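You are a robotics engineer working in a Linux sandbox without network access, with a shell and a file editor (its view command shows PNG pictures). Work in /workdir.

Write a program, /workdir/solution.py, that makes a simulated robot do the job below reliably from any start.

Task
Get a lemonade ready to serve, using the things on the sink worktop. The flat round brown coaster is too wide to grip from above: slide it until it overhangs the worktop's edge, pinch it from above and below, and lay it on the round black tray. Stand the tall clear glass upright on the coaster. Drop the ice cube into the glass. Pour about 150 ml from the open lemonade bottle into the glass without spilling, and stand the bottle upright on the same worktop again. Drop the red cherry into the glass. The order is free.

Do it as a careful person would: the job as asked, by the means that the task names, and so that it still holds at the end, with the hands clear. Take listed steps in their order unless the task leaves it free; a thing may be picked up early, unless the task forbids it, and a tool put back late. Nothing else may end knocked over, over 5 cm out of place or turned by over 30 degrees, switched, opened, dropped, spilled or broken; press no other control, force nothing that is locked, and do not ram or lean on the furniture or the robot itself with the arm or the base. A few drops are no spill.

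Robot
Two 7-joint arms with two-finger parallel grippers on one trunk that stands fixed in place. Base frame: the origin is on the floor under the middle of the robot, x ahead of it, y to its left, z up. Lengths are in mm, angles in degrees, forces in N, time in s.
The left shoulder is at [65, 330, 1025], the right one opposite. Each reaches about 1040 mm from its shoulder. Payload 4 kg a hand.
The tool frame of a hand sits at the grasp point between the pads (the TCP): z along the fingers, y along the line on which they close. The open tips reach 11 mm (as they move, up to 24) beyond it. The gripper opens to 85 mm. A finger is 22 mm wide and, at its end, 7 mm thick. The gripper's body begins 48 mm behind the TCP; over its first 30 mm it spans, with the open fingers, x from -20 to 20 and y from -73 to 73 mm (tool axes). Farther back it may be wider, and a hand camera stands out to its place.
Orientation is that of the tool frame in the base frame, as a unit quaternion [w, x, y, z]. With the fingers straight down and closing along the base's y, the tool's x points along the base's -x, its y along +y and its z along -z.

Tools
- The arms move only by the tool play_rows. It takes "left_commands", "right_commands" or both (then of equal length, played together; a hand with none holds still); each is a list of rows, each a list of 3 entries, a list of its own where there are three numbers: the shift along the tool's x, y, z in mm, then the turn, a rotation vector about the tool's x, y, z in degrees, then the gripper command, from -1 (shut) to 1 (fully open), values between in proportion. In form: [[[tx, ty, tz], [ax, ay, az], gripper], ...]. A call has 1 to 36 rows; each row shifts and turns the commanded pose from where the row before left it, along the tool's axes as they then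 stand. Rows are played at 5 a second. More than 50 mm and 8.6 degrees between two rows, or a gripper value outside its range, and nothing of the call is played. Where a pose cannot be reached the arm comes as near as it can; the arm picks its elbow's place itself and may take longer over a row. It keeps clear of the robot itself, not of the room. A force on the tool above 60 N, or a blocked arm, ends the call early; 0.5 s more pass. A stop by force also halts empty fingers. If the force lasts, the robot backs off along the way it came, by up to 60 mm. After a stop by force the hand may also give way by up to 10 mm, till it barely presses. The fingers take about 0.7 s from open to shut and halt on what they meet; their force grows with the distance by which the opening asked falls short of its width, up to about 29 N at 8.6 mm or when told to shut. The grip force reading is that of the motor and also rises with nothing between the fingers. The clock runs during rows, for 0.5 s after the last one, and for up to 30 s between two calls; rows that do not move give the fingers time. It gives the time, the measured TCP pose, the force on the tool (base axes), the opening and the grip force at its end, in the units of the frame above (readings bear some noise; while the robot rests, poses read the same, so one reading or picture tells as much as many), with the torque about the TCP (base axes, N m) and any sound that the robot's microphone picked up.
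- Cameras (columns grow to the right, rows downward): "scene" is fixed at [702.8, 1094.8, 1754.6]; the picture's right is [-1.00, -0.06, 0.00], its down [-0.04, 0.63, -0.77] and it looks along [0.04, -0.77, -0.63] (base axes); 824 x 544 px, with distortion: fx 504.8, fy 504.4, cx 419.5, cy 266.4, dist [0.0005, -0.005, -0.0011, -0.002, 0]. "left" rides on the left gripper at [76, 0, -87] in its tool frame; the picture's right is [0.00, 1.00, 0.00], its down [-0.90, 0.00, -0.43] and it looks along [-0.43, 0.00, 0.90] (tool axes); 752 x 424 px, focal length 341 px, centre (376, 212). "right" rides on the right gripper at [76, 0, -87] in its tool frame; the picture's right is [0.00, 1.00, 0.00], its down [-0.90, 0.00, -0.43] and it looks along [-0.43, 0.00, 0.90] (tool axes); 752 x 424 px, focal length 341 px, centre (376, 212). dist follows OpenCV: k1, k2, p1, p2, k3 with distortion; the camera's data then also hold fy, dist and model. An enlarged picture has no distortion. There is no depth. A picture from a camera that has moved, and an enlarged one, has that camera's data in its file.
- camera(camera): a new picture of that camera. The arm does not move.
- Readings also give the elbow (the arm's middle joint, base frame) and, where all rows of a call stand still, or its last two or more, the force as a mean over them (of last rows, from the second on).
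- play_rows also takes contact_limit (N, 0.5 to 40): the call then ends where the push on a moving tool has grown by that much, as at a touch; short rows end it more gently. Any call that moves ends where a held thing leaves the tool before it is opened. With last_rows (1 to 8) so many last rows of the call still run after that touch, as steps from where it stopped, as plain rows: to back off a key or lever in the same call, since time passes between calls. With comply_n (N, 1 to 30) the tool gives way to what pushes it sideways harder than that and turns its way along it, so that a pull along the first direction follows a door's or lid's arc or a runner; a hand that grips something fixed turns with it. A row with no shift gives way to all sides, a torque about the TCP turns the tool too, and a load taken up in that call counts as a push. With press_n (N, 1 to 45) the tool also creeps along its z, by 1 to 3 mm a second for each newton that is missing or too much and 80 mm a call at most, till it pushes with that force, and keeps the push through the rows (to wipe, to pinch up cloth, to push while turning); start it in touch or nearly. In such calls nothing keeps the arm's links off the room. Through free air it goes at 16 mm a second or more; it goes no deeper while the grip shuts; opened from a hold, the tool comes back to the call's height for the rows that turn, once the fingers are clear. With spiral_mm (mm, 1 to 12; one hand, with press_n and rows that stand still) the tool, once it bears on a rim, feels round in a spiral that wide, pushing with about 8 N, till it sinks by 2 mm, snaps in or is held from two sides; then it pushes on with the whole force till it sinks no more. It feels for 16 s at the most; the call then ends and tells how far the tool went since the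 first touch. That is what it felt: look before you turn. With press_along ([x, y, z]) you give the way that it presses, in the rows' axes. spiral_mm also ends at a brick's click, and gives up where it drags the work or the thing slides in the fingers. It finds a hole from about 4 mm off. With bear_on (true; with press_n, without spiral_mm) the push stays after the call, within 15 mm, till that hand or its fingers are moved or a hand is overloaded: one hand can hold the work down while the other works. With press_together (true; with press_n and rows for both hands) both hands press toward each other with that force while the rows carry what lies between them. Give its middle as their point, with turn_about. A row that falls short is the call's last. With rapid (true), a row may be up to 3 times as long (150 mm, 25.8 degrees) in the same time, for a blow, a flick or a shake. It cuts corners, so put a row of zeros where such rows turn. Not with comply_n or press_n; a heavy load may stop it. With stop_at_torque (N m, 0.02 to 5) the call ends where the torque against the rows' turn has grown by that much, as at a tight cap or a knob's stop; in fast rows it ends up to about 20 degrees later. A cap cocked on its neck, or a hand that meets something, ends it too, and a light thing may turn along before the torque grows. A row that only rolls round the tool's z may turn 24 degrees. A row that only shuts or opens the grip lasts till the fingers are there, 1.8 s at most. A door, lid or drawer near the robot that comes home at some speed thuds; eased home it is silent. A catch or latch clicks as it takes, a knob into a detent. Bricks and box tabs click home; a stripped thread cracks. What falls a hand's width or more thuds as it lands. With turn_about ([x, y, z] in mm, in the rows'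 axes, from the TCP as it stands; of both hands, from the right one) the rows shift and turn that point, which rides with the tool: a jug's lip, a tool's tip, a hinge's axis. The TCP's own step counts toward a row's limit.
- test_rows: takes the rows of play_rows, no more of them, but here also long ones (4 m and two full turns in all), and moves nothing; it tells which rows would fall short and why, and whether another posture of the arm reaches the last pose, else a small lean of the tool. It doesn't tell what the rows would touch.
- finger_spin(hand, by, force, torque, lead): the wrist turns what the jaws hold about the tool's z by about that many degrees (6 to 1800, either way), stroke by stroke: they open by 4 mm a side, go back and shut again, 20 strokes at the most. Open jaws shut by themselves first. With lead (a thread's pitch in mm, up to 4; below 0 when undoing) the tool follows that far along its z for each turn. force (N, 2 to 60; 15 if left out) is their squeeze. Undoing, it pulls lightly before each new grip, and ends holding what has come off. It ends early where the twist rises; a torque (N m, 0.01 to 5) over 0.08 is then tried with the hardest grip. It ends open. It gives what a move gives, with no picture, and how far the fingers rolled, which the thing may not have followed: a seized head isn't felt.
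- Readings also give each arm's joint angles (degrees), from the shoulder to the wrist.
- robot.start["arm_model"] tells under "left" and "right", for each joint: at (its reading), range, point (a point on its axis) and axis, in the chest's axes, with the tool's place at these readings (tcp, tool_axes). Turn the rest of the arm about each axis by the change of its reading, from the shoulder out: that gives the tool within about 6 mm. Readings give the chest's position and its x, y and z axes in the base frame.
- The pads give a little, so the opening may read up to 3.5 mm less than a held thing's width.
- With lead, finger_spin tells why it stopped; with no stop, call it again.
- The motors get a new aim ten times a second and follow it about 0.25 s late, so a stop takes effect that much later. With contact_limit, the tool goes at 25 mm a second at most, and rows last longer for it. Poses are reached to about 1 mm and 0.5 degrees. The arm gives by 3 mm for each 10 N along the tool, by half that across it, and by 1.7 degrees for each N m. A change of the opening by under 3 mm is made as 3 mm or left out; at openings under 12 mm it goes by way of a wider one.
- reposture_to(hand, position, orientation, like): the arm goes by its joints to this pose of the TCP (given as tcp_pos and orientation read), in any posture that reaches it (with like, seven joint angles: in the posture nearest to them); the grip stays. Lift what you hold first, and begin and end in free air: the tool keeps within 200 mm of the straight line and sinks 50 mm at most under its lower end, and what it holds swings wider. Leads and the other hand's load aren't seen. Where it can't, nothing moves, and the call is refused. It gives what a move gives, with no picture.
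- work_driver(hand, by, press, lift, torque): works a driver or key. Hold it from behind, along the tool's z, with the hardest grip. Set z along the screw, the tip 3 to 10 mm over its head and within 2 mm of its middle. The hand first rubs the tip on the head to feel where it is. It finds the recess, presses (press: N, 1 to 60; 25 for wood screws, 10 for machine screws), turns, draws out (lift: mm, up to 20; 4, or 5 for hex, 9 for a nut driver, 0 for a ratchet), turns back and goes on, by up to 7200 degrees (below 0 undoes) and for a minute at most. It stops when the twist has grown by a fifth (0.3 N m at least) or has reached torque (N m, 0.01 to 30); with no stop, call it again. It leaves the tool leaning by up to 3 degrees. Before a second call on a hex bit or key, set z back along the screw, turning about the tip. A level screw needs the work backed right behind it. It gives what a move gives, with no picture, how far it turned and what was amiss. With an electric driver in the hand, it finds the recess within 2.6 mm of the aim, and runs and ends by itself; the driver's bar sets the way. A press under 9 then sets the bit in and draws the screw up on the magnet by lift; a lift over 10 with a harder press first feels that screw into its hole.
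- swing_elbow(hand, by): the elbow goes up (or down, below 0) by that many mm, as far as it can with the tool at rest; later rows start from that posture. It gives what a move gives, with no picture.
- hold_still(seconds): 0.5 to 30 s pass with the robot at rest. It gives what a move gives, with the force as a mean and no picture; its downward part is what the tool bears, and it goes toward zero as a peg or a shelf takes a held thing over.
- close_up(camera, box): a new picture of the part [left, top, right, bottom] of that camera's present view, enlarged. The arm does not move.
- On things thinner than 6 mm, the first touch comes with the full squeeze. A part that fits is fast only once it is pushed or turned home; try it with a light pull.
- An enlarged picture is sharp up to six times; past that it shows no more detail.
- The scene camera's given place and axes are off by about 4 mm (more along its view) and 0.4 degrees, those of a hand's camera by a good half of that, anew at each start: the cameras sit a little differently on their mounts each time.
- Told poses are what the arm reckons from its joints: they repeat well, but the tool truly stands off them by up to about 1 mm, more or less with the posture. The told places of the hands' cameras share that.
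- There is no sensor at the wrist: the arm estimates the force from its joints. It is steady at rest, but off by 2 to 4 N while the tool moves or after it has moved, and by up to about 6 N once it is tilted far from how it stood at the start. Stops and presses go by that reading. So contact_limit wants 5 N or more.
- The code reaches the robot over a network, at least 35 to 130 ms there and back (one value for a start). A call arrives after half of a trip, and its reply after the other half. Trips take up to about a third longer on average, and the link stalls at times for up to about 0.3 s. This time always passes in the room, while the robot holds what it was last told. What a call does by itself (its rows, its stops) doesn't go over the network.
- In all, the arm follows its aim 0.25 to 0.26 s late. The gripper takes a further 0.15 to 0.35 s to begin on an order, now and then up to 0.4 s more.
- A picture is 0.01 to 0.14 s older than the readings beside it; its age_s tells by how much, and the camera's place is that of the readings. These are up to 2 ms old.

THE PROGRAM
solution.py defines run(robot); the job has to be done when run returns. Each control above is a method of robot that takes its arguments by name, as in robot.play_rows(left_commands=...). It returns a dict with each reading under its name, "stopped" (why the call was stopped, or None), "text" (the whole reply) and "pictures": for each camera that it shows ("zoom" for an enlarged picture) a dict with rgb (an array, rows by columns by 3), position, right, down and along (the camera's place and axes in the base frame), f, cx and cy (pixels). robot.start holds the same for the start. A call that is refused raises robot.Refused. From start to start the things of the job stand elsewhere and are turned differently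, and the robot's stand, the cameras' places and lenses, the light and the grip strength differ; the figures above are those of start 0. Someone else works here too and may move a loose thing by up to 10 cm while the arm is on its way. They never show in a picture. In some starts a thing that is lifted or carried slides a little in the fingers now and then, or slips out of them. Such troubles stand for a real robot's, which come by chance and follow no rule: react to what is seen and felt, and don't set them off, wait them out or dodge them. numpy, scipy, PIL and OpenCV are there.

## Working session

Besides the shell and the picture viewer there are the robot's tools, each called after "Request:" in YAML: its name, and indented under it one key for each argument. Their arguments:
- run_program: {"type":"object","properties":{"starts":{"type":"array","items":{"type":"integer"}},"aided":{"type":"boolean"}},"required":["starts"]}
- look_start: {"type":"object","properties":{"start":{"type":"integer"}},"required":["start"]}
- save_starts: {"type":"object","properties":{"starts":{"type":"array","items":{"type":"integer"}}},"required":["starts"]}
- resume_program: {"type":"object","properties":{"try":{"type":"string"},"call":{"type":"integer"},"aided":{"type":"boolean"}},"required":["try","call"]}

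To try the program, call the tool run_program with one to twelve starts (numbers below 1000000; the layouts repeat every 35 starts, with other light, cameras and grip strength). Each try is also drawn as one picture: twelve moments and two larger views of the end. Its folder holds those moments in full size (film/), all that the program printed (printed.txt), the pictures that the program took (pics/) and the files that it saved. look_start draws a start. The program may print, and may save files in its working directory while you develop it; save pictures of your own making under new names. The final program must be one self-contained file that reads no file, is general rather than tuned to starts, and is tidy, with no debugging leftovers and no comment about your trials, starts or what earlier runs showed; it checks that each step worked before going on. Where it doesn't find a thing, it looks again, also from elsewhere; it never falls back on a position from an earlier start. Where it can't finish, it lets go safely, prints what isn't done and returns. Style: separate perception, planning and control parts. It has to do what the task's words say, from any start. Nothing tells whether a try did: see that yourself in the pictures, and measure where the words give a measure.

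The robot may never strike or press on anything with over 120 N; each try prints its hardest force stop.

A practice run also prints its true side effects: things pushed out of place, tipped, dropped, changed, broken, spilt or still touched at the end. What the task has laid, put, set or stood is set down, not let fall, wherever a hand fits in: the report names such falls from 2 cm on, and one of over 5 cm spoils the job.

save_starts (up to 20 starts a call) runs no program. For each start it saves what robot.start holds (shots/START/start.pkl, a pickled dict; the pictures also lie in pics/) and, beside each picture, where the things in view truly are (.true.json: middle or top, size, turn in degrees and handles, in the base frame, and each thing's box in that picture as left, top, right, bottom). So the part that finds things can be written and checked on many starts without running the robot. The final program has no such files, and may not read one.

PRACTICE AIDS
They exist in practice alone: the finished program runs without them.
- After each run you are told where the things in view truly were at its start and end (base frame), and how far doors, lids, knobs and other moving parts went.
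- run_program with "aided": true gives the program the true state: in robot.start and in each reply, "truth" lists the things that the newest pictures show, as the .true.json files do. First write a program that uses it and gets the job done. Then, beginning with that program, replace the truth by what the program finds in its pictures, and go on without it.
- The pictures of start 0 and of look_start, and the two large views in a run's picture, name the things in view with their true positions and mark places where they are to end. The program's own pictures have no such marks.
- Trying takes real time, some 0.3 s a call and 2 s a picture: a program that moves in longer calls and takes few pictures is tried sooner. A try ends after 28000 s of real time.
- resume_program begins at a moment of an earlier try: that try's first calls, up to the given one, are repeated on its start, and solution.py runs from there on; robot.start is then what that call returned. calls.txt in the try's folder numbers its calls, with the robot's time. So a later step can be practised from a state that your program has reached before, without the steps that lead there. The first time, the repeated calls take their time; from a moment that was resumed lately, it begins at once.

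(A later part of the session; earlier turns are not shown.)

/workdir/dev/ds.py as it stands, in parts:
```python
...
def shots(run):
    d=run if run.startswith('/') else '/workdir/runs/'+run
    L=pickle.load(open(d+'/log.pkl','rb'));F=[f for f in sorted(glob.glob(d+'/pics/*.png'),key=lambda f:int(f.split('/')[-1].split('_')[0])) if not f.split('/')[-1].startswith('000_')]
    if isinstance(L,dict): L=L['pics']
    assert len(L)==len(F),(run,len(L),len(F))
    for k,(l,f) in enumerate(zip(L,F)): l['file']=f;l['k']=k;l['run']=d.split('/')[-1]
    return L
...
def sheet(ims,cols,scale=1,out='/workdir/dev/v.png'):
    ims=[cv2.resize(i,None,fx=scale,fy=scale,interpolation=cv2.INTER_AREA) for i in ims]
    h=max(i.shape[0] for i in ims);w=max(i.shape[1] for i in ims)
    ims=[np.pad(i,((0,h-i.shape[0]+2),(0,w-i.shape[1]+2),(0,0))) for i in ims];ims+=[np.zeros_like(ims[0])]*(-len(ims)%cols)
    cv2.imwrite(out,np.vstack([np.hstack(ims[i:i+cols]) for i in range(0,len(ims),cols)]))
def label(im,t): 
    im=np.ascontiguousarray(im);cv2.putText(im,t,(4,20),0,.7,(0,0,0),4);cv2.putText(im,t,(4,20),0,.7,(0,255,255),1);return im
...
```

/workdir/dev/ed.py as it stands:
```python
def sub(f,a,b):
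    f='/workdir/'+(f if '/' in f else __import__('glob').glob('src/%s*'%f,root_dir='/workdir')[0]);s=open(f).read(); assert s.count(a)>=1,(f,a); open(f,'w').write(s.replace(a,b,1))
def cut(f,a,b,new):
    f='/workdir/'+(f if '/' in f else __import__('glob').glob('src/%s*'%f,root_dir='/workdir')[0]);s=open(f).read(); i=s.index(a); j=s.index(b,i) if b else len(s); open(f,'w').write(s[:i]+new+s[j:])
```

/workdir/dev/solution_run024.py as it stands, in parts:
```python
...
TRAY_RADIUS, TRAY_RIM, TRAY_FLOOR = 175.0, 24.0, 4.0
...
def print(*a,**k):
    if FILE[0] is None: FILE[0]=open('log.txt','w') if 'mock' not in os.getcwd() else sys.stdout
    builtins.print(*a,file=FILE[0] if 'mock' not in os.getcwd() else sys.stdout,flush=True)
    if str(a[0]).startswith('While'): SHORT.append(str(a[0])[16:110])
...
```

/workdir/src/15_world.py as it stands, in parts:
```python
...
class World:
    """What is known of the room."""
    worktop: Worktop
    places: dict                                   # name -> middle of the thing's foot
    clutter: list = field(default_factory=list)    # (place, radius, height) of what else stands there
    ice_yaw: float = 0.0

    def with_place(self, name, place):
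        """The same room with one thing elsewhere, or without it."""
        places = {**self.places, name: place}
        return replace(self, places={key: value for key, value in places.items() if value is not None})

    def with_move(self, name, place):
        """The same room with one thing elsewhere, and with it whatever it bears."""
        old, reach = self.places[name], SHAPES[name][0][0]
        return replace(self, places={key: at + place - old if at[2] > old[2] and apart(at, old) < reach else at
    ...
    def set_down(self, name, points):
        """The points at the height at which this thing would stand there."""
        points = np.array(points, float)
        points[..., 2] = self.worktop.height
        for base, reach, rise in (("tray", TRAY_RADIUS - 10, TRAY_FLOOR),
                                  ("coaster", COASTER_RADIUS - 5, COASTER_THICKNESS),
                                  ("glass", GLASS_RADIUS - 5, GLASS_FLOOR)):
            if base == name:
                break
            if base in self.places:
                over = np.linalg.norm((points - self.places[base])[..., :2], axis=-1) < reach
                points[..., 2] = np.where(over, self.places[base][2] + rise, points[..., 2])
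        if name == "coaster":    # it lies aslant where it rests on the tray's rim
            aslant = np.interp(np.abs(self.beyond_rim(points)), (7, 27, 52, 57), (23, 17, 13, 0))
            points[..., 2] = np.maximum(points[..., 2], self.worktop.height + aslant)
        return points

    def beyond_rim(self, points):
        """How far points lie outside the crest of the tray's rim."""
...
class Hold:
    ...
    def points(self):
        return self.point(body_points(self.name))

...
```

```bash
cd /workdir; for s in 156 157 159 160 163 164 167 168; do echo == $s; grep -E "inspect [0-9]|While|look " runs/032_start$s/log.txt | grep -A30 dropped | cut -c1-110 | head -8; done; cat src/22_patterns.py src/24_find.py
```

```text
== 156
While trying to lay the coaster on the tray: dropped.
      inspect 18 coaster [ 605. -131.  924.] False 0.35 0.24 
      inspect 40 coaster [ 588. -136.  921.] False 0.33 0.24 
      inspect 46 coaster [1018.  182.  910.] False 0.28 0.24 
      inspect 52 coaster [820.  19. 914.] False 0.24 0.22 
      inspect 58 coaster [684. 169. 925.] False 0.22 0.21 
      inspect 80 coaster [ 590. -137.  917.] False 0.33 0.24 
      inspect 86 coaster [733. -59. 914.] False 0.22 0.20 
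== 157
While trying to lay the coaster on the tray: dropped.
      inspect 36 coaster [ 567. -212.  916.] False 0.34 0.28 
      inspect 42 coaster [ 464. -616.  910.] False 0.24 0.23 
      inspect 48 coaster [ 464. -610.  910.] False 0.25 0.24 
      inspect 54 coaster [ 464. -604.  910.] False 0.25 0.24 
      inspect 60 coaster [ 464. -598.  910.] False 0.26 0.24 
      inspect 82 coaster [ 589. -192.  929.] False 0.32 0.29 
      inspect 88 coaster [ 999. -225.  910.] False 0.24 0.24 
== 159
While trying to lay the coaster on the tray: dropped.
      inspect 18 coaster [641. -88. 929.] False 0.34 0.25 
      inspect 40 coaster [651. -83. 930.] False 0.27 0.25 
      inspect 46 coaster [ 860. -238.  910.] False 0.19 0.16 
      inspect 52 coaster [1069.  183.  910.] False 0.26 0.24 
      inspect 58 coaster [989. 626. 910.] False 0.15 0.13 
      inspect 78 coaster [645. -91. 928.] False 0.30 0.27 
      inspect 84 coaster [1069.  184.  910.] False 0.25 0.25 
== 160
While trying to lay the coaster on the tray: dropped.
      inspect 18 coaster [559.  92. 910.] False 0.40 0.25 
      inspect 40 coaster [575. 108. 926.] False 0.30 0.25 
      inspect 46 coaster [1017.  386.  910.] False 0.28 0.26 
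      inspect 52 coaster [810. 803. 910.] False 0.25 0.15 
      inspect 58 coaster [827. 227. 914.] False 0.25 0.22 
      inspect 78 coaster [581. 117. 928.] False 0.30 0.25 
      inspect 84 coaster [1019.  389.  910.] False 0.29 0.26 
== 163
While trying to lay the coaster on the tray: dropped.
      inspect 14 coaster [ 618. -178.  925.] True 0.80 0.24 [-1, 1, -1]
While trying to lay the coaster on the tray: no hand can get at the coaster.
== 164
While trying to lay the coaster on the tray: dropped.
      inspect 28 coaster [674. -62. 924.] False 0.29 0.22 
      inspect 50 coaster [681. -64. 924.] False 0.26 0.22 
      inspect 56 coaster [ 955. -289.  910.] False 0.22 0.15 
      inspect 62 coaster [1022.  283.  910.] False 0.19 0.17 
      inspect 68 coaster [1009.  -16.  910.] False 0.25 0.23 
      inspect 90 coaster [681. -64. 924.] False 0.26 0.20 
      inspect 96 coaster [1003.  -28.  910.] False 0.25 0.25 
== 167
While trying to lay the coaster on the tray: dropped.
      inspect 18 coaster [559.  14. 924.] False 0.35 0.27 
      inspect 40 coaster [585. -21. 923.] False 0.30 0.22 
      inspect 46 coaster [ 945. -187.  910.] False 0.23 0.15 
      inspect 52 coaster [702. 708. 910.] False 0.17 0.13 
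      inspect 58 coaster [1019.  293.  910.] False 0.28 0.28 
      inspect 78 coaster [585. -21. 923.] False 0.31 0.22 
      inspect 84 coaster [1021.  292.  910.] False 0.29 0.27 
== 168
While trying to lay the coaster on the tray: dropped.
      inspect 16 coaster [ 645. -120.  933.] True 0.42 0.19 [2, 7, -1]
While trying to lay the coaster on the tray: no hand can get at the coaster.


def arc(radius, height, count, spread=180.0):
    """Points and tangents of a level circle, so many degrees to either side of the x axis."""
    outward = np.array([heading(spread * ((2 * k + 1) / count - 1)) for k in range(count)])
    return np.stack([outward * radius + UP * height, np.cross(UP, outward)], 1)


def flanks(profile, count):
    """Points and tangents of both sides of a round body with this profile of radii and heights."""
    lines = []
    for (r0, z0), (r1, z1) in zip(profile, profile[1:]):
        for side, share in itertools.product((1, -1), (np.arange(count) + 0.5) / count):
            step = np.array([0.0, side * (r1 - r0), z1 - z0])
            lines.append([np.array([0.0, side * r0, z0]) + share * step, unit(step)])
    return np.array(lines)


def rings(count, *sizes, spread=180.0):
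    return np.vstack([arc(radius, height, count, spread)[:, 0] for radius, height in sizes])


def weighted_mean(values, weights):
    return (values * weights).sum(-1) / (weights.sum(-1) + 1e-3)


@dataclass
class Pattern:
    """How a thing looks. Points are given from the middle of its foot, with x toward the camera."""
    lines: np.ndarray             # points and tangents of its edges
    tint: tuple = None            # weights of the tints by which it stands out, scaled to give about 1
    inside: np.ndarray = None     # points that have this colour
    outside: np.ndarray = None    # points beside it, which have not
    sides: np.ndarray = None      # for a thing that is not round: from where each edge shows, as azimuth and spread

    def match(self, picture, places, tolerance):
        """Per place: how well the picture agrees with the pattern (up to 1), and how much of it is in view."""
        toward = unit((picture.position - places) * [1, 1, 0] + 1e-6)
        axes = np.stack([toward, np.cross(UP, toward), np.broadcast_to(UP, toward.shape)], 1)
        facing = 1.0
        if self.sides is not None:
            azimuths = np.degrees(np.arctan2(toward[:, 1:2], toward[:, :1]))
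            axes, facing = np.eye(3), np.abs(wrap(azimuths - self.sides[:, 0])) < self.sides[:, 1]
        points = places[:, None] + self.lines[:, 0] @ axes
        seen = picture.shows(points) * facing
        score = weighted_mean(picture.support(points, self.lines[:, 1] @ axes, tolerance), seen)
        if self.tint:
            within = weighted_mean(*picture.tint(places[:, None] + self.inside @ axes, self.tint))
            beside, shown = picture.tint(places[:, None] + self.outside @ axes, self.tint)
            usual = weighted_mean(beside, shown)
            contrast = within - usual - weighted_mean(np.abs(beside - usual[:, None]), shown)
            score = np.sqrt(np.maximum(score, 0) * np.maximum(np.tanh(contrast), 0)) * (shown.mean(1) > 0.3)
        return score, seen.sum(1) / (seen * 0 + facing).sum(1)

    def score(self, pictures, places, tolerance):
        """The agreement of all pictures that show each place."""
        total, weight = np.zeros((2, len(places)))
        probes = self.lines[::len(self.lines) // 4, 0]
        for picture in pictures:
            in_view = np.flatnonzero(picture.shows(places[:, None] + probes).any(1))
            for part in np.split(in_view, range(2000, len(in_view), 2000)) if len(in_view) else ():
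                score, seen = self.match(picture, places[part], tolerance)
                total[part] += score * seen ** 2
                weight[part] += seen ** 2
        return total / (weight + 0.2)


CUBE_LINES = (  # the camera's azimuth from a face's normal, its spread; places along and up that face, on level lines
    (0, 28, ((1.5, 12), (4.5, 12), (2.5, 1), (2.5, 24))),
    (45, 20, ((-2, 0.5), (1, 0.5), (4, 0.5), (7, 0.5), (5, 12))),
    (90, 25, ((-6, 11.5), (-2, 15), (2, 19), (6, 22))),
    (135, 20, ((-6, 12), (-6, 15), (-3, 14), (-3, 17.5), (0, 18), (4, 19))),
    (180, 28, ((1, 12.5), (3.5, 12.5), (6, 12.5))))


def cube_pattern(yaw):
    """The outline of the ice cube and the lines of its refraction, which differ with the side it is seen from."""
    lines, sides = [], []
    for normal, sense in itertools.product(yaw + np.arange(0, 360, 90), (1, -1)):
        out, along = heading(normal), heading(normal + 90 * sense)
        for azimuth, spread, spots in CUBE_LINES:
            lines += [[12.7 * out + offset * along + height * UP, along] for offset, height in spots]
            sides += [(normal + azimuth * sense, spread)] * len(spots)
        lines += [[reach * (out + along) + height * UP, UP] for reach, height in ((9.4, 14), (12, 10))]
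        sides += [(normal + 135 * sense, 30)] * 2
    return Pattern(np.array(lines), (0, -1.5, 0, 1.2), rings(8, (7, 12), (14, 12)), rings(16, (36, 12)),
                   np.array(sides))


ICE_YAWS = np.arange(0.0, 90.0, 7.5)
PATTERNS = {  # for each thing, one pattern for each way in which it may be turned
    "tray": [Pattern(np.vstack([arc(172, 20.5, 44), arc(158.5, 6, 20)]))],
    "coaster": [Pattern(arc(COASTER_RADIUS, 5, 32))],
    "glass": [Pattern(np.vstack([arc(31, 149.3, 40), arc(30, 3, 4, 60), flanks([(29.5, 15), (30.5, 140)], 7)]))],
    "bottle": [Pattern(np.vstack([arc(32, 60.5, 12, 75), arc(33, 123, 12, 75), arc(15.5, 217, 12, 100),
                                  flanks([(32, 62), (30, 95), (33, 123), (31, 150), (12, 208)], 3)]), (0, 2.5, 0, 0),
                       rings(8, (32, 63), (33, 120), (15.5, 217), spread=70),
                       np.vstack([rings(6, (32, 50), (15, 205), spread=60), flanks([(42, 70), (42, 125)], 4)[:, 0]]))],
    "ice": [cube_pattern(yaw) for yaw in ICE_YAWS],
    "cherry": [Pattern(arc(CHERRY_RADIUS, CHERRY_RADIUS, 12), (2.5, 0, 0, 0), rings(6, (3, 10), (7, 10)),
                       rings(12, (18, 10)))],
    "cap": [Pattern(np.vstack([arc(16, 16, 12), flanks([(16, 2), (16, 14)], 2)]), (0, 2, 0, 0),
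                    rings(6, (6, 16), (13, 14)), rings(12, (32, 8)))],
}


@dataclass
class Sighting:
    score: float
    place: np.ndarray
    variant: int = 0


def grid(centre, reach, step):
    """Points of a level square around a centre, in rows and columns."""
    offsets = np.arange(-round(reach / step), round(reach / step) + 1) * step
    x, y = np.meshgrid(offsets, offsets, indexing="ij")
    return centre + np.stack([x, y, np.zeros_like(x)], -1)


def best_of(patterns, pictures, places, tolerance):
    scores = np.array([pattern.score(pictures, places, tolerance) for pattern in patterns])
    variant, index = np.unravel_index(scores.argmax(), scores.shape)
    return Sighting(float(scores.max()), places[index], int(variant))


def sharpen(patterns, pictures, place, reach, tolerance):
    """The best fit near a place, to a fraction of a millimetre."""
    rough = best_of(patterns, pictures, grid(place, reach, reach / 3).reshape(-1, 3), max(tolerance, reach / 3))
    if reach > 2.5:
        return sharpen(patterns, pictures, rough.place, reach / 3, tolerance)
    return rough


def candidates(patterns, pictures, places, step, allowed=True, count=6):
    """The likeliest places in a grid."""
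    flat, allowed = places.reshape(-1, 3), np.broadcast_to(allowed, places.shape[:2])
    scores = np.full(allowed.shape, -1.0)
    scores[allowed] = np.max([p.score(pictures, flat[allowed.ravel()], 0.7 * step) for p in patterns[::4]], 0)
    peaks = np.flatnonzero((scores == ndimage.maximum_filter(scores, 5)) & allowed)
    return flat[peaks[np.argsort(-scores.ravel()[peaks])[:count]]]


SEEN = {"tray": 0.33, "coaster": 0.42, "glass": 0.48, "bottle": 0.43, "ice": 0.44, "cherry": 0.5, "cap": 0.45}
STAYS = 1.4         # how much more a sighting counts at the place where the thing was before
MOVED_BY = 130.0    # how far from its last place a thing is looked for at first


def find_eye(picture):
    """Where a hand's camera truly sits, from the open finger pads in a picture given in the tool frame."""
    rear, front = -26.7, 7.1
    edges = (((11, 43.8, rear), (11, 43.8, front), 8), ((11, 49, rear), (11, 49, front), 6),
             ((-10.6, 42.4, rear), (-10.6, 42.4, front), 8), ((11, 43, front), (11, 48, front), 4),
             ((-10.6, 43, rear), (-10.6, 45.4, rear), 2), ((11, 45, rear), (11, 48, rear), 3))
    lines = np.array([[a + (b - a) * (k + 0.5) / count, unit(b - a)] for *ends, count in edges for side in (1, -1)
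                      for a, b in [np.array(ends) * [1, side, 1]] for k in range(count)])
    eye = EYE
    for step, tolerance in ((2.0, 1.0), (0.7, 0.5), (0.25, 0.25)):
        eyes = eye + step * corners(*[range(-4, 5)] * 3)
        scores = picture.support(lines[:, 0] + (picture.position - eyes)[:, None], lines[:, 1], tolerance).mean(1)
        eye = eyes[scores.argmax()]
    return eye if scores.max() > 0.65 else EYE


def glare(picture, worktop):
    """The patch of the worktop under a hand's camera, in which the hand itself is mirrored."""
    return vec(picture.position, worktop.height) + circle(0.55 * (picture.position[2] - worktop.height), 12)


def sightings(world, name, pictures, centre=None):
    """Places at which a thing seems to be, best first: around a centre, or anywhere on the worktop."""
    worktop = world.worktop
    if name in ("ice", "cap"):
        others = world.bodies(but=("tray", name)) + world.rim()
        pictures = [picture.without(others + [glare(picture, worktop)] * (centre is not None), worktop.surface(8))
                    for picture in pictures]
    places = grid(worktop.at(300, 0), 700.0, 6.0) if centre is None else grid(centre, MOVED_BY, 6.0)
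    places = world.set_down(name, places)
    allowed = worktop.margin(places) > (-10 if name == "coaster" else 20)
    for cylinder in world.clutter:
        allowed &= gap_to_cylinder(places, *cylinder) > 0
    rough = candidates(PATTERNS[name], pictures, places, 6.0, allowed)
    found = [sharpen(PATTERNS[name], pictures, place, 6.0, 1.5) for place in rough]
    return sorted(found, key=lambda s: -s.score) or [Sighting(0.0, worktop.at(300, 0))]


def noted(world, name, sighting):
    if name == "ice":
        world = replace(world, ice_yaw=ICE_YAWS[sighting.variant])
    return (world.with_move if name in world.places else world.with_place)(name, sighting.place)


def find_near(world, name, pictures):
    """The sighting of a thing near its last place, or None."""
    last = world.places[name]
    found = [replace(s, score=s.score * (STAYS if apart(s.place, last) < 15 else 1.0))
             for s in sightings(world, name, pictures, last)]
    return max((s for s in found if s.score >= SEEN[name]), key=lambda s: s.score, default=None)


def notice_moves(world, pictures, but):
    """The room, with the large things that are plainly seen elsewhere than before at their new places."""
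    for name in ("tray", "glass", "bottle"):
        if name in world.places and name not in but and pictures[0].shows(world.places[name] + UP * 20):
            found = find_near(world, name, pictures)
            if found and found.score > 0.55 and apart(found.place, world.places[name]) > 25:
                world = noted(world, name, found)
    return world


def find_things(world, names, pictures):
    """The room, with those of these things that are plainly seen on the worktop."""
    for name in names:
        found = sightings(world, name, pictures)[0]
        if found.score >= SEEN[name]:
            world = noted(world, name, found)
    return world


def line_scores(pictures, origin, normals, offsets, span, tolerance):
    """Support for level lines, one for each normal and each offset from the origin."""
    scores = []
    for normal in normals:
        along = np.cross(UP, normal)
        points = origin + offsets[:, None, None] * normal + span[:, None] * along
        seen = np.array([picture.shows(points) for picture in pictures])
        found = np.array([picture.support(points, along, tolerance) for picture in pictures])
        scores.append((found * seen).sum((0, 2)) / (seen.sum((0, 2)) + len(span) / 4))
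    return np.array(scores)


def nearest_line(scores, offsets):
    """The offset of the first clear line, going outward."""
    peaks = (scores == ndimage.maximum_filter1d(scores, 7)) & (scores >= 0.6 * scores.max())
    return float(offsets[peaks.argmax()])


def find_worktop(pictures, tray):
    """The edges of the worktop on which the tray lies."""
    along, offsets = np.linspace(-450, 450, 60), np.arange(TRAY_RADIUS + 10, 450, 3.0)
    azimuths = azimuth_of(tray) + np.arange(-70, 70, 1.0)
    front, back = (line_scores(pictures, tray, [sign * heading(a) for a in azimuths], offsets, along, 4.0)
                   for sign in (-1, 1))
    azimuths = azimuths[(front.max(1) + back.max(1) / 2).argmax()] + np.arange(-2, 2, 0.2)
    offsets = np.arange(TRAY_RADIUS + 10, 450, 1.0)
    front = line_scores(pictures, tray, [-heading(a) for a in azimuths], offsets, along, 1.0)
    azimuth = azimuths[front.max(1).argmax()]
    origin = tray - heading(azimuth) * nearest_line(front[front.max(1).argmax()], offsets)
    offsets = np.arange(TRAY_RADIUS + 60, 800, 2.0)
    ends = line_scores(pictures, origin + heading(azimuth) * 280, [heading(azimuth - 90), heading(azimuth + 90)],
                       offsets, np.linspace(-240, 240, 40), 2.0)
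    right, left = (nearest_line(scores, offsets) if scores.max() > 0.25 else offsets[-1] for scores in ends)
    return Worktop(origin, azimuth, -right, left)


def find_tray(pictures, centre, reach, step):
    rough = candidates(PATTERNS["tray"], pictures, grid(centre, reach, step), step, count=3)
    return max((sharpen(PATTERNS["tray"], pictures, place, step, 1.5) for place in rough), key=lambda s: s.score)


def find_room(pictures):
    """The worktop and the tray on it, or None."""
    rough = find_tray(pictures, np.array([600.0, 0.0, WORKTOP_HEIGHT]), 800.0, 10.0)
    heights = [find_tray(pictures, rough.place + UP * rise, 30.0, 6.0) for rise in range(-24, 25, 8)]
    tray = max(heights, key=lambda s: s.score - abs(s.place[2] - WORKTOP_HEIGHT) / 100)
    return World(find_worktop(pictures, tray.place), {"tray": tray.place}) if tray.score > 0.2 else None


def unexplored(world):
    """The room, as if anything up to a bottle's height stood all over the worktop."""
    return replace(world, clutter=[(world.worktop.at(320, left), 340, 240) for left in range(-600, 601, 200)])


def find_clutter(world, pictures):
    """Tall things that are no part of the job: columns that are coloured from every side."""
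    places = grid(world.worktop.at(300, 0), 700, 10.0)
    places = places[world.worktop.margin(places) > 0]
    columns = places[:, None] + UP * np.arange(15, 200, 15.0)[:, None]
    world = replace(world, clutter=[])
    while len(world.clutter) < 6:
        views = [picture.without(world.bodies(but=("tray", "glass", "ice"))) for picture in pictures]
        saturation, seen = np.array([view.tint(columns, (0, 0, 1, 0)) for view in views]).swapaxes(0, 1)
        votes = ((saturation > 0.4) * seen).sum(0)
        solid = np.where(votes > 0.7 * seen.sum(0) + 1.5, votes, 0.0)
        strength = solid.sum(1) * ((solid > 0).sum(1) >= 3)
        part = (strength > 0) & (np.linalg.norm(places - places[strength.argmax()], axis=1) < 55)
        if part.sum() < 4:
            break
        world.clutter.append((np.average(places[part], 0, strength[part]), 60.0, 280.0))
    return world


def find_all(pictures):
    """The worktop and what is plainly seen on it, or None. The ice is too faint to be sure of from afar."""
    world = find_room(pictures)
    if world is None:
        return None
    return find_clutter(find_things(world, ("bottle", "coaster", "cherry", "cap", "glass"), pictures), pictures)


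def novelty(before, after, glass):
    """How much the lower part of the glass differs between two pictures from one place, against their grain."""
    across = np.cross(UP, unit(vec(before.position - glass, 0.0)))
    plane = np.array([across, UP, np.zeros(3)])
    patch = glass + UP * (GLASS_FLOOR + 22) + grid(np.zeros(3), 36, 0.5) @ plane
    inside = (np.abs((patch - glass) @ across) < 24) & (before.shows(patch) * after.shows(patch) > 0.5)
    if inside.mean() < 0.3:
        return 0.0

    def details(picture, shifts):
        logs = picture.logs()
        for shift in shifts:
            values = picture.sample(logs, picture.project(patch + shift))
            yield values - cv2.GaussianBlur(values, (0, 0), 10)

    new, = details(after, [np.zeros(3)])
    change = np.min([cv2.GaussianBlur(((new - old) ** 2).mean(2), (0, 0), 2)
                     for old in details(before, grid(np.zeros(3), 1.5, 0.5).reshape(-1, 3) @ plane)], 0)[inside]
    return float(np.sqrt(np.percentile(change, 98) / np.percentile(change, 25)))
```

```bash
cd /workdir; cat src/20_picture.py; cat dev/ds.py; cat dev/t_rim.py; cat dev/replay.py
```

```text
# ======================================================================
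# Perception
# ======================================================================

class Camera:
    """Where a camera stands and how it maps the room."""

    def __init__(self, data):
        self.position = np.array(data["position"], float)
        self.axes = np.array([data["right"], data["down"], data["along"]], float)
        self.focal = np.float32([data["f"], data.get("fy", data["f"])])
        self.centre = np.float32([data["cx"], data["cy"]])
        self.dist = np.float32(data.get("dist", np.zeros(5)))
        self.size = np.array(data["rgb"].shape[1::-1])

    def project(self, points):
        offsets = (np.asarray(points) - self.position).astype(np.float32)
        seen = (offsets.reshape(-1, 3) @ self.axes.T.astype(np.float32)).reshape(offsets.shape)
        depth = np.maximum(seen[..., 2], 1.0)
        x, y = seen[..., 0] / depth, seen[..., 1] / depth
        if self.dist.any():
            k1, k2, p1, p2, k3 = self.dist
            r = np.minimum(x * x + y * y, 2.0)
            bulge = 1 + r * (k1 + r * (k2 + r * k3))
            x, y = (x * bulge + 2 * p1 * x * y + p2 * (r + 2 * x * x),
                    y * bulge + 2 * p2 * x * y + p1 * (r + 2 * y * y))
        (fx, fy), (cx, cy) = self.focal, self.centre
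        return np.stack([x * fx + cx, y * fy + cy], -1)

    def pixel_size(self, points):
        """Millimetres per pixel at points."""
        return np.maximum((points - self.position) @ self.axes[2], 1.0) / self.focal[0]

    def in_frame(self, pose):
        """The same view, with the camera's place given in another frame."""
        other = copy.copy(self)
        other.position, other.axes = pose.local(self.position), self.axes @ pose.R
        return other

    def box_around(self, points):
        """The part of the picture, in its own proportions, that holds these points."""
        pixels = np.clip(self.project(points), 0, self.size)
        share = np.clip((np.ptp(pixels, axis=0) / self.size).max(), 1 / 6, 1.0)
        corner = np.clip((pixels.min(0) + pixels.max(0) - share * self.size) / 2, 0, (1 - share) * self.size)
        return [int(value) for value in (*corner, *(corner + share * self.size))]


class Picture(Camera):
    """A picture and the maps that are derived from it."""

    def __init__(self, data, hidden=()):
        """hidden: the corners of bodies that are known to block the view."""
        super().__init__(data)
        self.rgb = data["rgb"]
        logs = self.logs()
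        self.free = self.masked(np.ones(logs.shape[:2], np.float32), hidden)
        gx, gy = (cv2.Scharr(logs, cv2.CV_32F, *order) / 32 for order in ((1, 0), (0, 1)))
        squares = np.dstack([(gx * gx - gy * gy).mean(2), (2 * gx * gy).mean(2), (gx * gx + gy * gy).mean(2)])
        squares *= cv2.erode(self.free, np.ones((5, 5)))[..., None]
        energy = cv2.GaussianBlur(squares[..., 2], (0, 0), min(self.focal[0] / 200, 8.0))
        grain = max(4 * float(np.median(energy[self.free > 0])), 2e-5)
        hues = logs[..., :2] - logs[..., 1:]
        hues -= np.median(hues[self.free > 0], 0)
        self.tints = cv2.pyrDown(np.dstack([hues, np.abs(hues).sum(2), np.log1p(energy / grain)]))
        self.edge_maps = list(self.edges(squares, grain))

    def logs(self):
        return np.log(cv2.GaussianBlur(self.rgb.astype(np.float32), (0, 0), 0.7) + 25.0)

    @staticmethod
    def edges(squares, grain):
        """Ever coarser maps of the doubled direction of lines, as long as each line stands out (0 to 1)."""
        near = cv2.GaussianBlur(squares, (0, 0), 0.9)
        for level in range(4):
            around = cv2.GaussianBlur(near[..., 2], (0, 0), 3.0)
            yield near[..., :2] / (0.7 * near[..., 2] + 0.6 * around + grain * 0.5 ** (level / 2))[..., None]
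            near = cv2.GaussianBlur(cv2.pyrDown(near), (0, 0), 0.5)

    def masked(self, mask, bodies):
        for body in bodies:
            ahead = body[(body - self.position) @ self.axes[2] > 10]
            if len(ahead) > 2:
                outline = cv2.convexHull(np.clip(self.project(ahead), -30000, 30000).astype(np.int32))
                cv2.fillConvexPoly(mask, outline, 0.0)
        return mask

    def without(self, bodies, beyond=None):
        """The same picture without the parts that show these bodies, or that lie beyond an area."""
        other = copy.copy(self)
        other.free = self.masked(self.free.copy(), bodies)
        if beyond is not None:
            other.free *= 1 - self.masked(np.ones_like(self.free), [beyond])
        return other

    @staticmethod
    def sample(image, pixels):
        """The values of a map at these pixels; zero outside of it."""
        flat = pixels.reshape(-1, 2)
        padded = np.zeros((-(-len(flat) // 1024) * 1024, 2), np.float32)
        padded[:len(flat)] = flat
        values = cv2.remap(image, padded.reshape(-1, 1024, 2), None, cv2.INTER_LINEAR)
        return values.reshape(len(padded), -1)[:len(flat)].reshape(pixels.shape[:-1] + image.shape[2:])

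    def shows(self, points):
        return self.sample(self.free, self.project(points))

    def tint(self, points, weights):
        """A weighted sum of redness, yellowness, saturation and texture at the points, and whether they are in view."""
        pixels = self.project(points)
        return self.sample(self.tints, pixels / 2) @ np.float32(weights), self.sample(self.free, pixels)

    def support(self, points, tangents, tolerance):
        """How well a line in the picture runs along each tangent, within so many mm of its point."""
        pixels = self.project(points)
        along = self.project(points + tangents) - pixels
        a, b = along[..., 0], along[..., 1]
        width = tolerance / np.median(self.pixel_size(points.reshape(-1, 3)[::7]))
        level = int(np.clip(round(math.log2(width)), 0, 3))
        found = self.sample(self.edge_maps[level], pixels / 2 ** level)
        return (found[..., 0] * (b * b - a * a) - found[..., 1] * 2 * a * b) / (a * a + b * b + 1e-12)
"""Dataset of the pictures taken in aided runs."""
import sys,glob,pickle,json,cv2,numpy as np; sys.path.insert(0,'/workdir'); sys.path.insert(0,'/workdir/dev')
def shots(run):
    d=run if run.startswith('/') else '/workdir/runs/'+run
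    L=pickle.load(open(d+'/log.pkl','rb'));F=[f for f in sorted(glob.glob(d+'/pics/*.png'),key=lambda f:int(f.split('/')[-1].split('_')[0])) if not f.split('/')[-1].startswith('000_')]
    if isinstance(L,dict): L=L['pics']
    assert len(L)==len(F),(run,len(L),len(F))
    for k,(l,f) in enumerate(zip(L,F)): l['file']=f;l['k']=k;l['run']=d.split('/')[-1]
    return L
def data(l):
    d=json.load(open(l['file'][:-4]+'.json'));d['rgb']=cv2.imread(l['file'])[...,::-1].copy();return d
def sheet(ims,cols,scale=1,out='/workdir/dev/v.png'):
    ims=[cv2.resize(i,None,fx=scale,fy=scale,interpolation=cv2.INTER_AREA) for i in ims]
    h=max(i.shape[0] for i in ims);w=max(i.shape[1] for i in ims)
    ims=[np.pad(i,((0,h-i.shape[0]+2),(0,w-i.shape[1]+2),(0,0))) for i in ims];ims+=[np.zeros_like(ims[0])]*(-len(ims)%cols)
    cv2.imwrite(out,np.vstack([np.hstack(ims[i:i+cols]) for i in range(0,len(ims),cols)]))
def label(im,t): 
    im=np.ascontiguousarray(im);cv2.putText(im,t,(4,20),0,.7,(0,0,0),4);cv2.putText(im,t,(4,20),0,.7,(0,255,255),1);return im
if __name__=='__main__':
    L=shots(sys.argv[1]);ks=[int(k) for k in sys.argv[4:]]
    sheet([label(cv2.imread(L[k]['file']),'%d %s'%(k,L[k]['tag'])) for k in ks],int(sys.argv[2]),float(sys.argv[3]))
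import sys;sys.path.insert(0,'/workdir/dev')
from t_plan import *
s=0;W=true_world(s);arms=arms_of(s);by={k:station(k,arms[k]) for k in SIDES};T=W.places['tray']
W=W.with_place('coaster',T+UP*4).with_place('glass',T+UP*10).with_place('ice',None).with_place('cherry',None)
for name in sys.argv[1:]:
  for r in (149,179,182,186):
    o=[];t=time.time()
    for a in (110,150,180,215,250):
        c=W.set_down(name,T+heading(a)*r);pl=Planner(arms,replace(W.with_place(name,c),ice_yaw=a*1.3),by);o.append(desc(pl.by_either_hand(pl.moves.top_grasps(name))))
    print(name,r,*o,'%.0fs'%(time.time()-t),flush=True)
"""state(run,k): a Job on the mock robot in the state of log entry k."""
import sys,os,pickle;sys.path.insert(0,'/workdir/dev')
os.makedirs('/tmp/mock',exist_ok=True);os.chdir('/tmp/mock')
from mock import *
def state(run,k,**q):
    L=pickle.load(open(f'/workdir/runs/{run}/log.pkl','rb'));l=L[k];n=int(run.split('start')[1]);m=Mock(n%35)
    for s in S.SIDES: m.q[s]=np.array(q.get(s,l['hands'][s][4]),float);m.P[s]=m.fk(s);m.w[s]=l['hands'][s][2]
    m.W.places.update(l['places']);m.start={**m.d,**m.reply()};m.start['pictures']=m.d['pictures']
    S.note_truth(m.start);J=S.Job(m);S.JOB[0]=J;J.world=S.replace(m.W,places=dict(m.W.places))
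    if 'world' in l: w=l['world'];J.world=S.World(S.Worktop(*w[0]),dict(l['places']),w[1],w[2])
    else: J.world=S.replace(J.world,ice_yaw=l['truth']['ice']['yaw'] if 'ice' in l['truth'] else 0)
    for s,(foot,up) in l['holds'].items(): J.hands[s].hold=S.Hold(l['hands'][s][3],foot,up);m.held[s]=(l['hands'][s][3],foot,up[2]);J.hands[s].opening=0
    return J,m,L
```

```bash
cd /workdir; cat src/10_geometry.py; cat dev/t_plan.py | head -40; python dev/ds.py 032_start156 2 0.8 18 19; cp dev/v.png dev/v1.png; python - <<'E'
import sys;sys.path.insert(0,'dev')
from ds import *
ims=[]
for s,k in((156,19),(157,37),(159,19),(160,19),(163,15),(164,29),(167,19),(168,17)):
    try:
        L=shots('032_start%d'%s);ims.append(label(cv2.imread(L[k]['file']),'%d'%s));print(s,L[k]['truth']['coaster'],L[k]['truth']['tray']['centre'])
    except Exception as e: print(s,e)
sheet(ims,3,0.6)
E
```

```text
# ======================================================================
# Geometry
# ======================================================================

UP = np.array([0.0, 0.0, 1.0])


def vec(xy, z):
    return np.array([xy[0], xy[1], z], float)


def unit(v):
    return v / np.linalg.norm(v, axis=-1, keepdims=True)


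def heading(degrees):
    """The level unit vector with this azimuth."""
    a = np.radians(degrees)
    return np.array([np.cos(a), np.sin(a), 0.0])


def azimuth_of(v):
    return float(np.degrees(np.arctan2(v[1], v[0])))


def wrap(degrees, period=360.0):
    return (degrees + period / 2) % period - period / 2


def apart(a, b):
    """Level distance between two points."""
    return math.hypot(a[0] - b[0], a[1] - b[1])


def turn(axis, degrees):
    return cv2.Rodrigues(np.asarray(axis, float) * np.radians(degrees))[0]


def rotation_vector(R):
    """The axis of a rotation, as long as its angle in degrees."""
    return np.degrees(cv2.Rodrigues(R)[0][:, 0])


def aim(azimuth, pitch, roll=0.0):
    """Tool axes: fingers toward the azimuth, pitched down; camera on top at roll 0."""
    level, p = heading(azimuth), np.radians(pitch)
    z = level * np.cos(p) - UP * np.sin(p)
    x = level * np.sin(p) + UP * np.cos(p)
    return np.array([x, heading(azimuth - 90), z]).T @ turn(UP, roll)


def circle(radius, count):
    a = np.arange(count) * 2 * np.pi / count
    return radius * np.column_stack([np.cos(a), np.sin(a), np.zeros(count)])


def gap_to_cylinder(points, place, radius, height):
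    """Distance of points from an upright cylinder; below zero inside it."""
    beside = np.sqrt((points[..., 0] - place[0]) ** 2 + (points[..., 1] - place[1]) ** 2) - radius
    return np.maximum(beside, points[..., 2] - place[2] - height)


@dataclass
class Pose:
    p: np.ndarray
    R: np.ndarray

    def moved(self, shift):
        return Pose(self.p + shift, self.R)

    def backed(self, distance):
        return self.moved(-distance * self.R[:, 2])

    def at_height(self, z):
        return Pose(vec(self.p, z), self.R)

    def place(self, points):
        """Points in the tool frame, given in the base frame."""
        return self.p + np.asarray(points, float) @ self.R.T

    def local(self, points):
        return (np.asarray(points, float) - self.p) @ self.R

    def gap(self, other):
        """Distance in mm and angle in degrees to another pose."""
        return math.hypot(*(other.p - self.p)), math.hypot(*rotation_vector(self.R.T @ other.R))

    def toward(self, other, shares):
        """Poses at these shares of the straight way to another pose."""
        spin = rotation_vector(self.R.T @ other.R)
        return [Pose(self.p + s * (other.p - self.p), self.R @ turn(spin, s)) for s in shares]


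def holding(point, at, R):
    """The pose with axes R that puts a point of the tool frame at a place."""
    return Pose(at - R @ point, R)


def sweep(poses, step, angle):
    """The straight ways between the poses, cut into steps no longer and no wider than these."""
    passed = poses[:1]
    for a, b in zip(poses, poses[1:]):
        distance, degrees = a.gap(b)
        count = 1 + int(max(distance / step, degrees / angle))
        passed += a.toward(b, np.arange(1, count + 1) / count)
    return passed
import sys,time,pickle,json; sys.path.insert(0,'/workdir')
from solution import *
def true_world(s):
    T={t['name']:t for t in json.load(open(f'/workdir/shots/{s}/pics/000_scene.true.json'))['things']}
    az=T['right sink unit worktop']['yaw']+90; tray=vec(T['round tray']['centre'],910)
    w=Worktop(tray-heading(az)*242,az,-546,627)
    names={'tray':'round tray','coaster':'coaster','glass':'tall glass','ice':'ice cube','bottle':'lemonade bottle','cherry':'cocktail cherry'}
    P={k:vec(T[v]['centre'],910) for k,v in names.items()}; P['cap']=w.at(242+130,350)
    return World(w,P,[(w.at(242+268,-160),60,270),(w.at(242+278,140),50,225)],T['ice cube']['yaw'])
def arms_of(s):
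    d=pickle.load(open(f'/workdir/shots/{s}/start.pkl','rb'))
    return {k:Arm(d['arm_model'][k],d['chest position'],d['chest axes']) for k in SIDES}
def desc(plans,k=0):
    if not plans: return 'NONE'
    p=plans[0];R=p.legs[k].poses[-1].R;R2=p.poses[-1].R
    return '%s%.1f(%d,%d>%d)'%(p.side[0],p.cost,azimuth_of(R[:,2]+1e-3*R[:,0]),np.degrees(np.arcsin(-R[2,2])),azimuth_of(R2[:,2]))
if __name__=='__main__':
  for s in map(int,sys.argv[1:]) if sys.argv[1:] else range(35):
    W=true_world(s);arms=arms_of(s);by={k:station(k,arms[k]).postures for k in SIDES}
    t=time.time();pl=Planner(arms,W,by);out=[]
    a=pl.push();out.append('push '+desc(a))
    if not a:
        r=pl.make_room(Planner.push,"coaster");out.append('room '+desc(r))
    else:
        spot=a[0].legs[1].poses[-1].place(a[0].hold.foot);out.append('pinch '+desc(pl.supposing('coaster',spot).pinch()))
    pl=pl.supposing('coaster',W.places['tray']+UP*4)
    out.append('glass '+desc(pl.shift('glass',W.places['tray']+UP*10)))
    pl=pl.supposing('glass',W.places['tray']+UP*10)
    out.append('ice '+desc(pl.drop('ice')));out.append('ch '+desc(pl.drop('cherry')))
    p=pl.pour();out.append('pour '+desc(p))
    if p:
        w=Planner(arms,pl.world,{**by,p[0].side:p[0].postures[-7:]}).by_either_hand(pl.moves.watches(p[0].legs[-1].tilt),sides=[OTHER[p[0].side]]);out.append('watch '+desc(w))
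    print(s,' '.join(out),'%.0fs'%(time.time()-t),flush=True)
156 {'name': 'coaster', 'centre': [592.0, -137.0, 925.0], 'size': [100.0, 100.0, 6.0], 'yaw': 170.0, 'tilt': 14, 'foot_top_z': [908.0, 941.0]} [720.0, 50.0, 922.0]
157 {'name': 'coaster', 'centre': [596.0, -188.0, 932.0], 'size': [100.0, 100.0, 6.0], 'yaw': 121.0, 'tilt': 23, 'foot_top_z': [905.0, 959.0]} [720.0, -50.0, 922.0]
159 {'name': 'coaster', 'centre': [645.0, -90.0, 931.0], 'size': [100.0, 100.0, 6.0], 'yaw': -60.0, 'tilt': 22, 'foot_top_z': [905.0, 958.0]} [770.0, 50.0, 922.0]
160 {'name': 'coaster', 'centre': [579.0, 115.0, 929.0], 'size': [100.0, 100.0, 6.0], 'yaw': 111.0, 'tilt': 20, 'foot_top_z': [904.0, 954.0]} [720.0, 250.0, 922.0]
163 {'name': 'coaster', 'centre': [644.0, -150.0, 937.0], 'size': [100.0, 100.0, 6.0], 'yaw': 34.0, 'tilt': 0, 'foot_top_z': [934.0, 940.0]} [720.0, 0.0, 922.0]
164 {'name': 'coaster', 'centre': [683.0, -59.0, 926.0], 'size': [100.0, 100.0, 6.0], 'yaw': 121.0, 'tilt': 16, 'foot_top_z': [904.0, 948.0]} [720.0, 150.0, 922.0]
167 {'name': 'coaster', 'centre': [578.0, -26.0, 928.0], 'size': [100.0, 100.0, 6.0], 'yaw': 161.0, 'tilt': 18, 'foot_top_z': [904.0, 952.0]} [720.0, 150.0, 922.0]
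168 {'name': 'coaster', 'centre': [672.0, -97.0, 929.0], 'size': [100.0, 100.0, 6.0], 'yaw': -129.0, 'tilt': 15, 'foot_top_z': [912.0, 947.0]} [770.0, 0.0, 922.0]
```

View /workdir/dev/v.png

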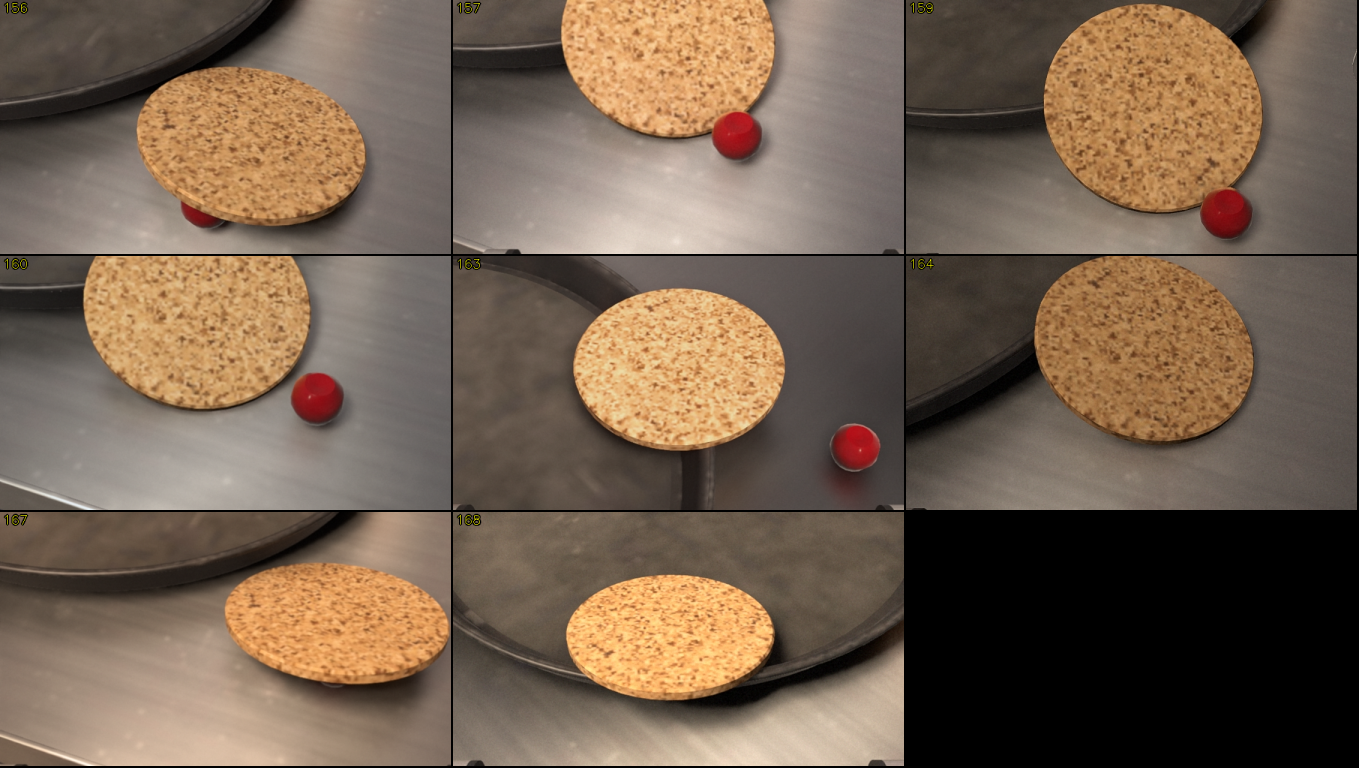

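```bash
cd /workdir; export OMP_NUM_THREADS=1 OPENBLAS_NUM_THREADS=1; cat dev/ed.py; python - <<'E'
import sys;sys.path.insert(0,'dev')
from ed import *
sub('15','''    ice_yaw: float = 0.0
''','''    ice_yaw: float = 0.0
    downhill: float = None                         # where the coaster slopes down, if it leans on something
''')
cut('15','''        if name == "coaster":    # it lies aslant''','''        return points

    def beyond_rim''','''        if name == "coaster":
            points[..., 2] = np.where(np.abs(self.beyond_rim(points)) < 8, self.worktop.height + TRAY_RIM, points[..., 2])
''')
E
grep -n -B3 -A8 'if name == "coaster"' src/15_world.py
```

```text
def sub(f,a,b):
    f='/workdir/'+(f if '/' in f else __import__('glob').glob('src/%s*'%f,root_dir='/workdir')[0]);s=open(f).read(); assert s.count(a)>=1,(f,a); open(f,'w').write(s.replace(a,b,1))
def cut(f,a,b,new):
    f='/workdir/'+(f if '/' in f else __import__('glob').glob('src/%s*'%f,root_dir='/workdir')[0]);s=open(f).read(); i=s.index(a); j=s.index(b,i) if b else len(s); open(f,'w').write(s[:i]+new+s[j:])
91-            if base in self.places:
92-                over = np.linalg.norm((points - self.places[base])[..., :2], axis=-1) < reach
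93-                points[..., 2] = np.where(over, self.places[base][2] + rise, points[..., 2])
94:        if name == "coaster":
95-            points[..., 2] = np.where(np.abs(self.beyond_rim(points)) < 8, self.worktop.height + TRAY_RIM, points[..., 2])
96-        return points
97-
98-    def beyond_rim(self, points):
99-        """How far points lie outside the crest of the tray's rim."""
100-        return np.linalg.norm((points - self.places["tray"])[..., :2], axis=-1) - (TRAY_RADIUS - 7)
101-
102-    def cylinders(self, but=()):
```

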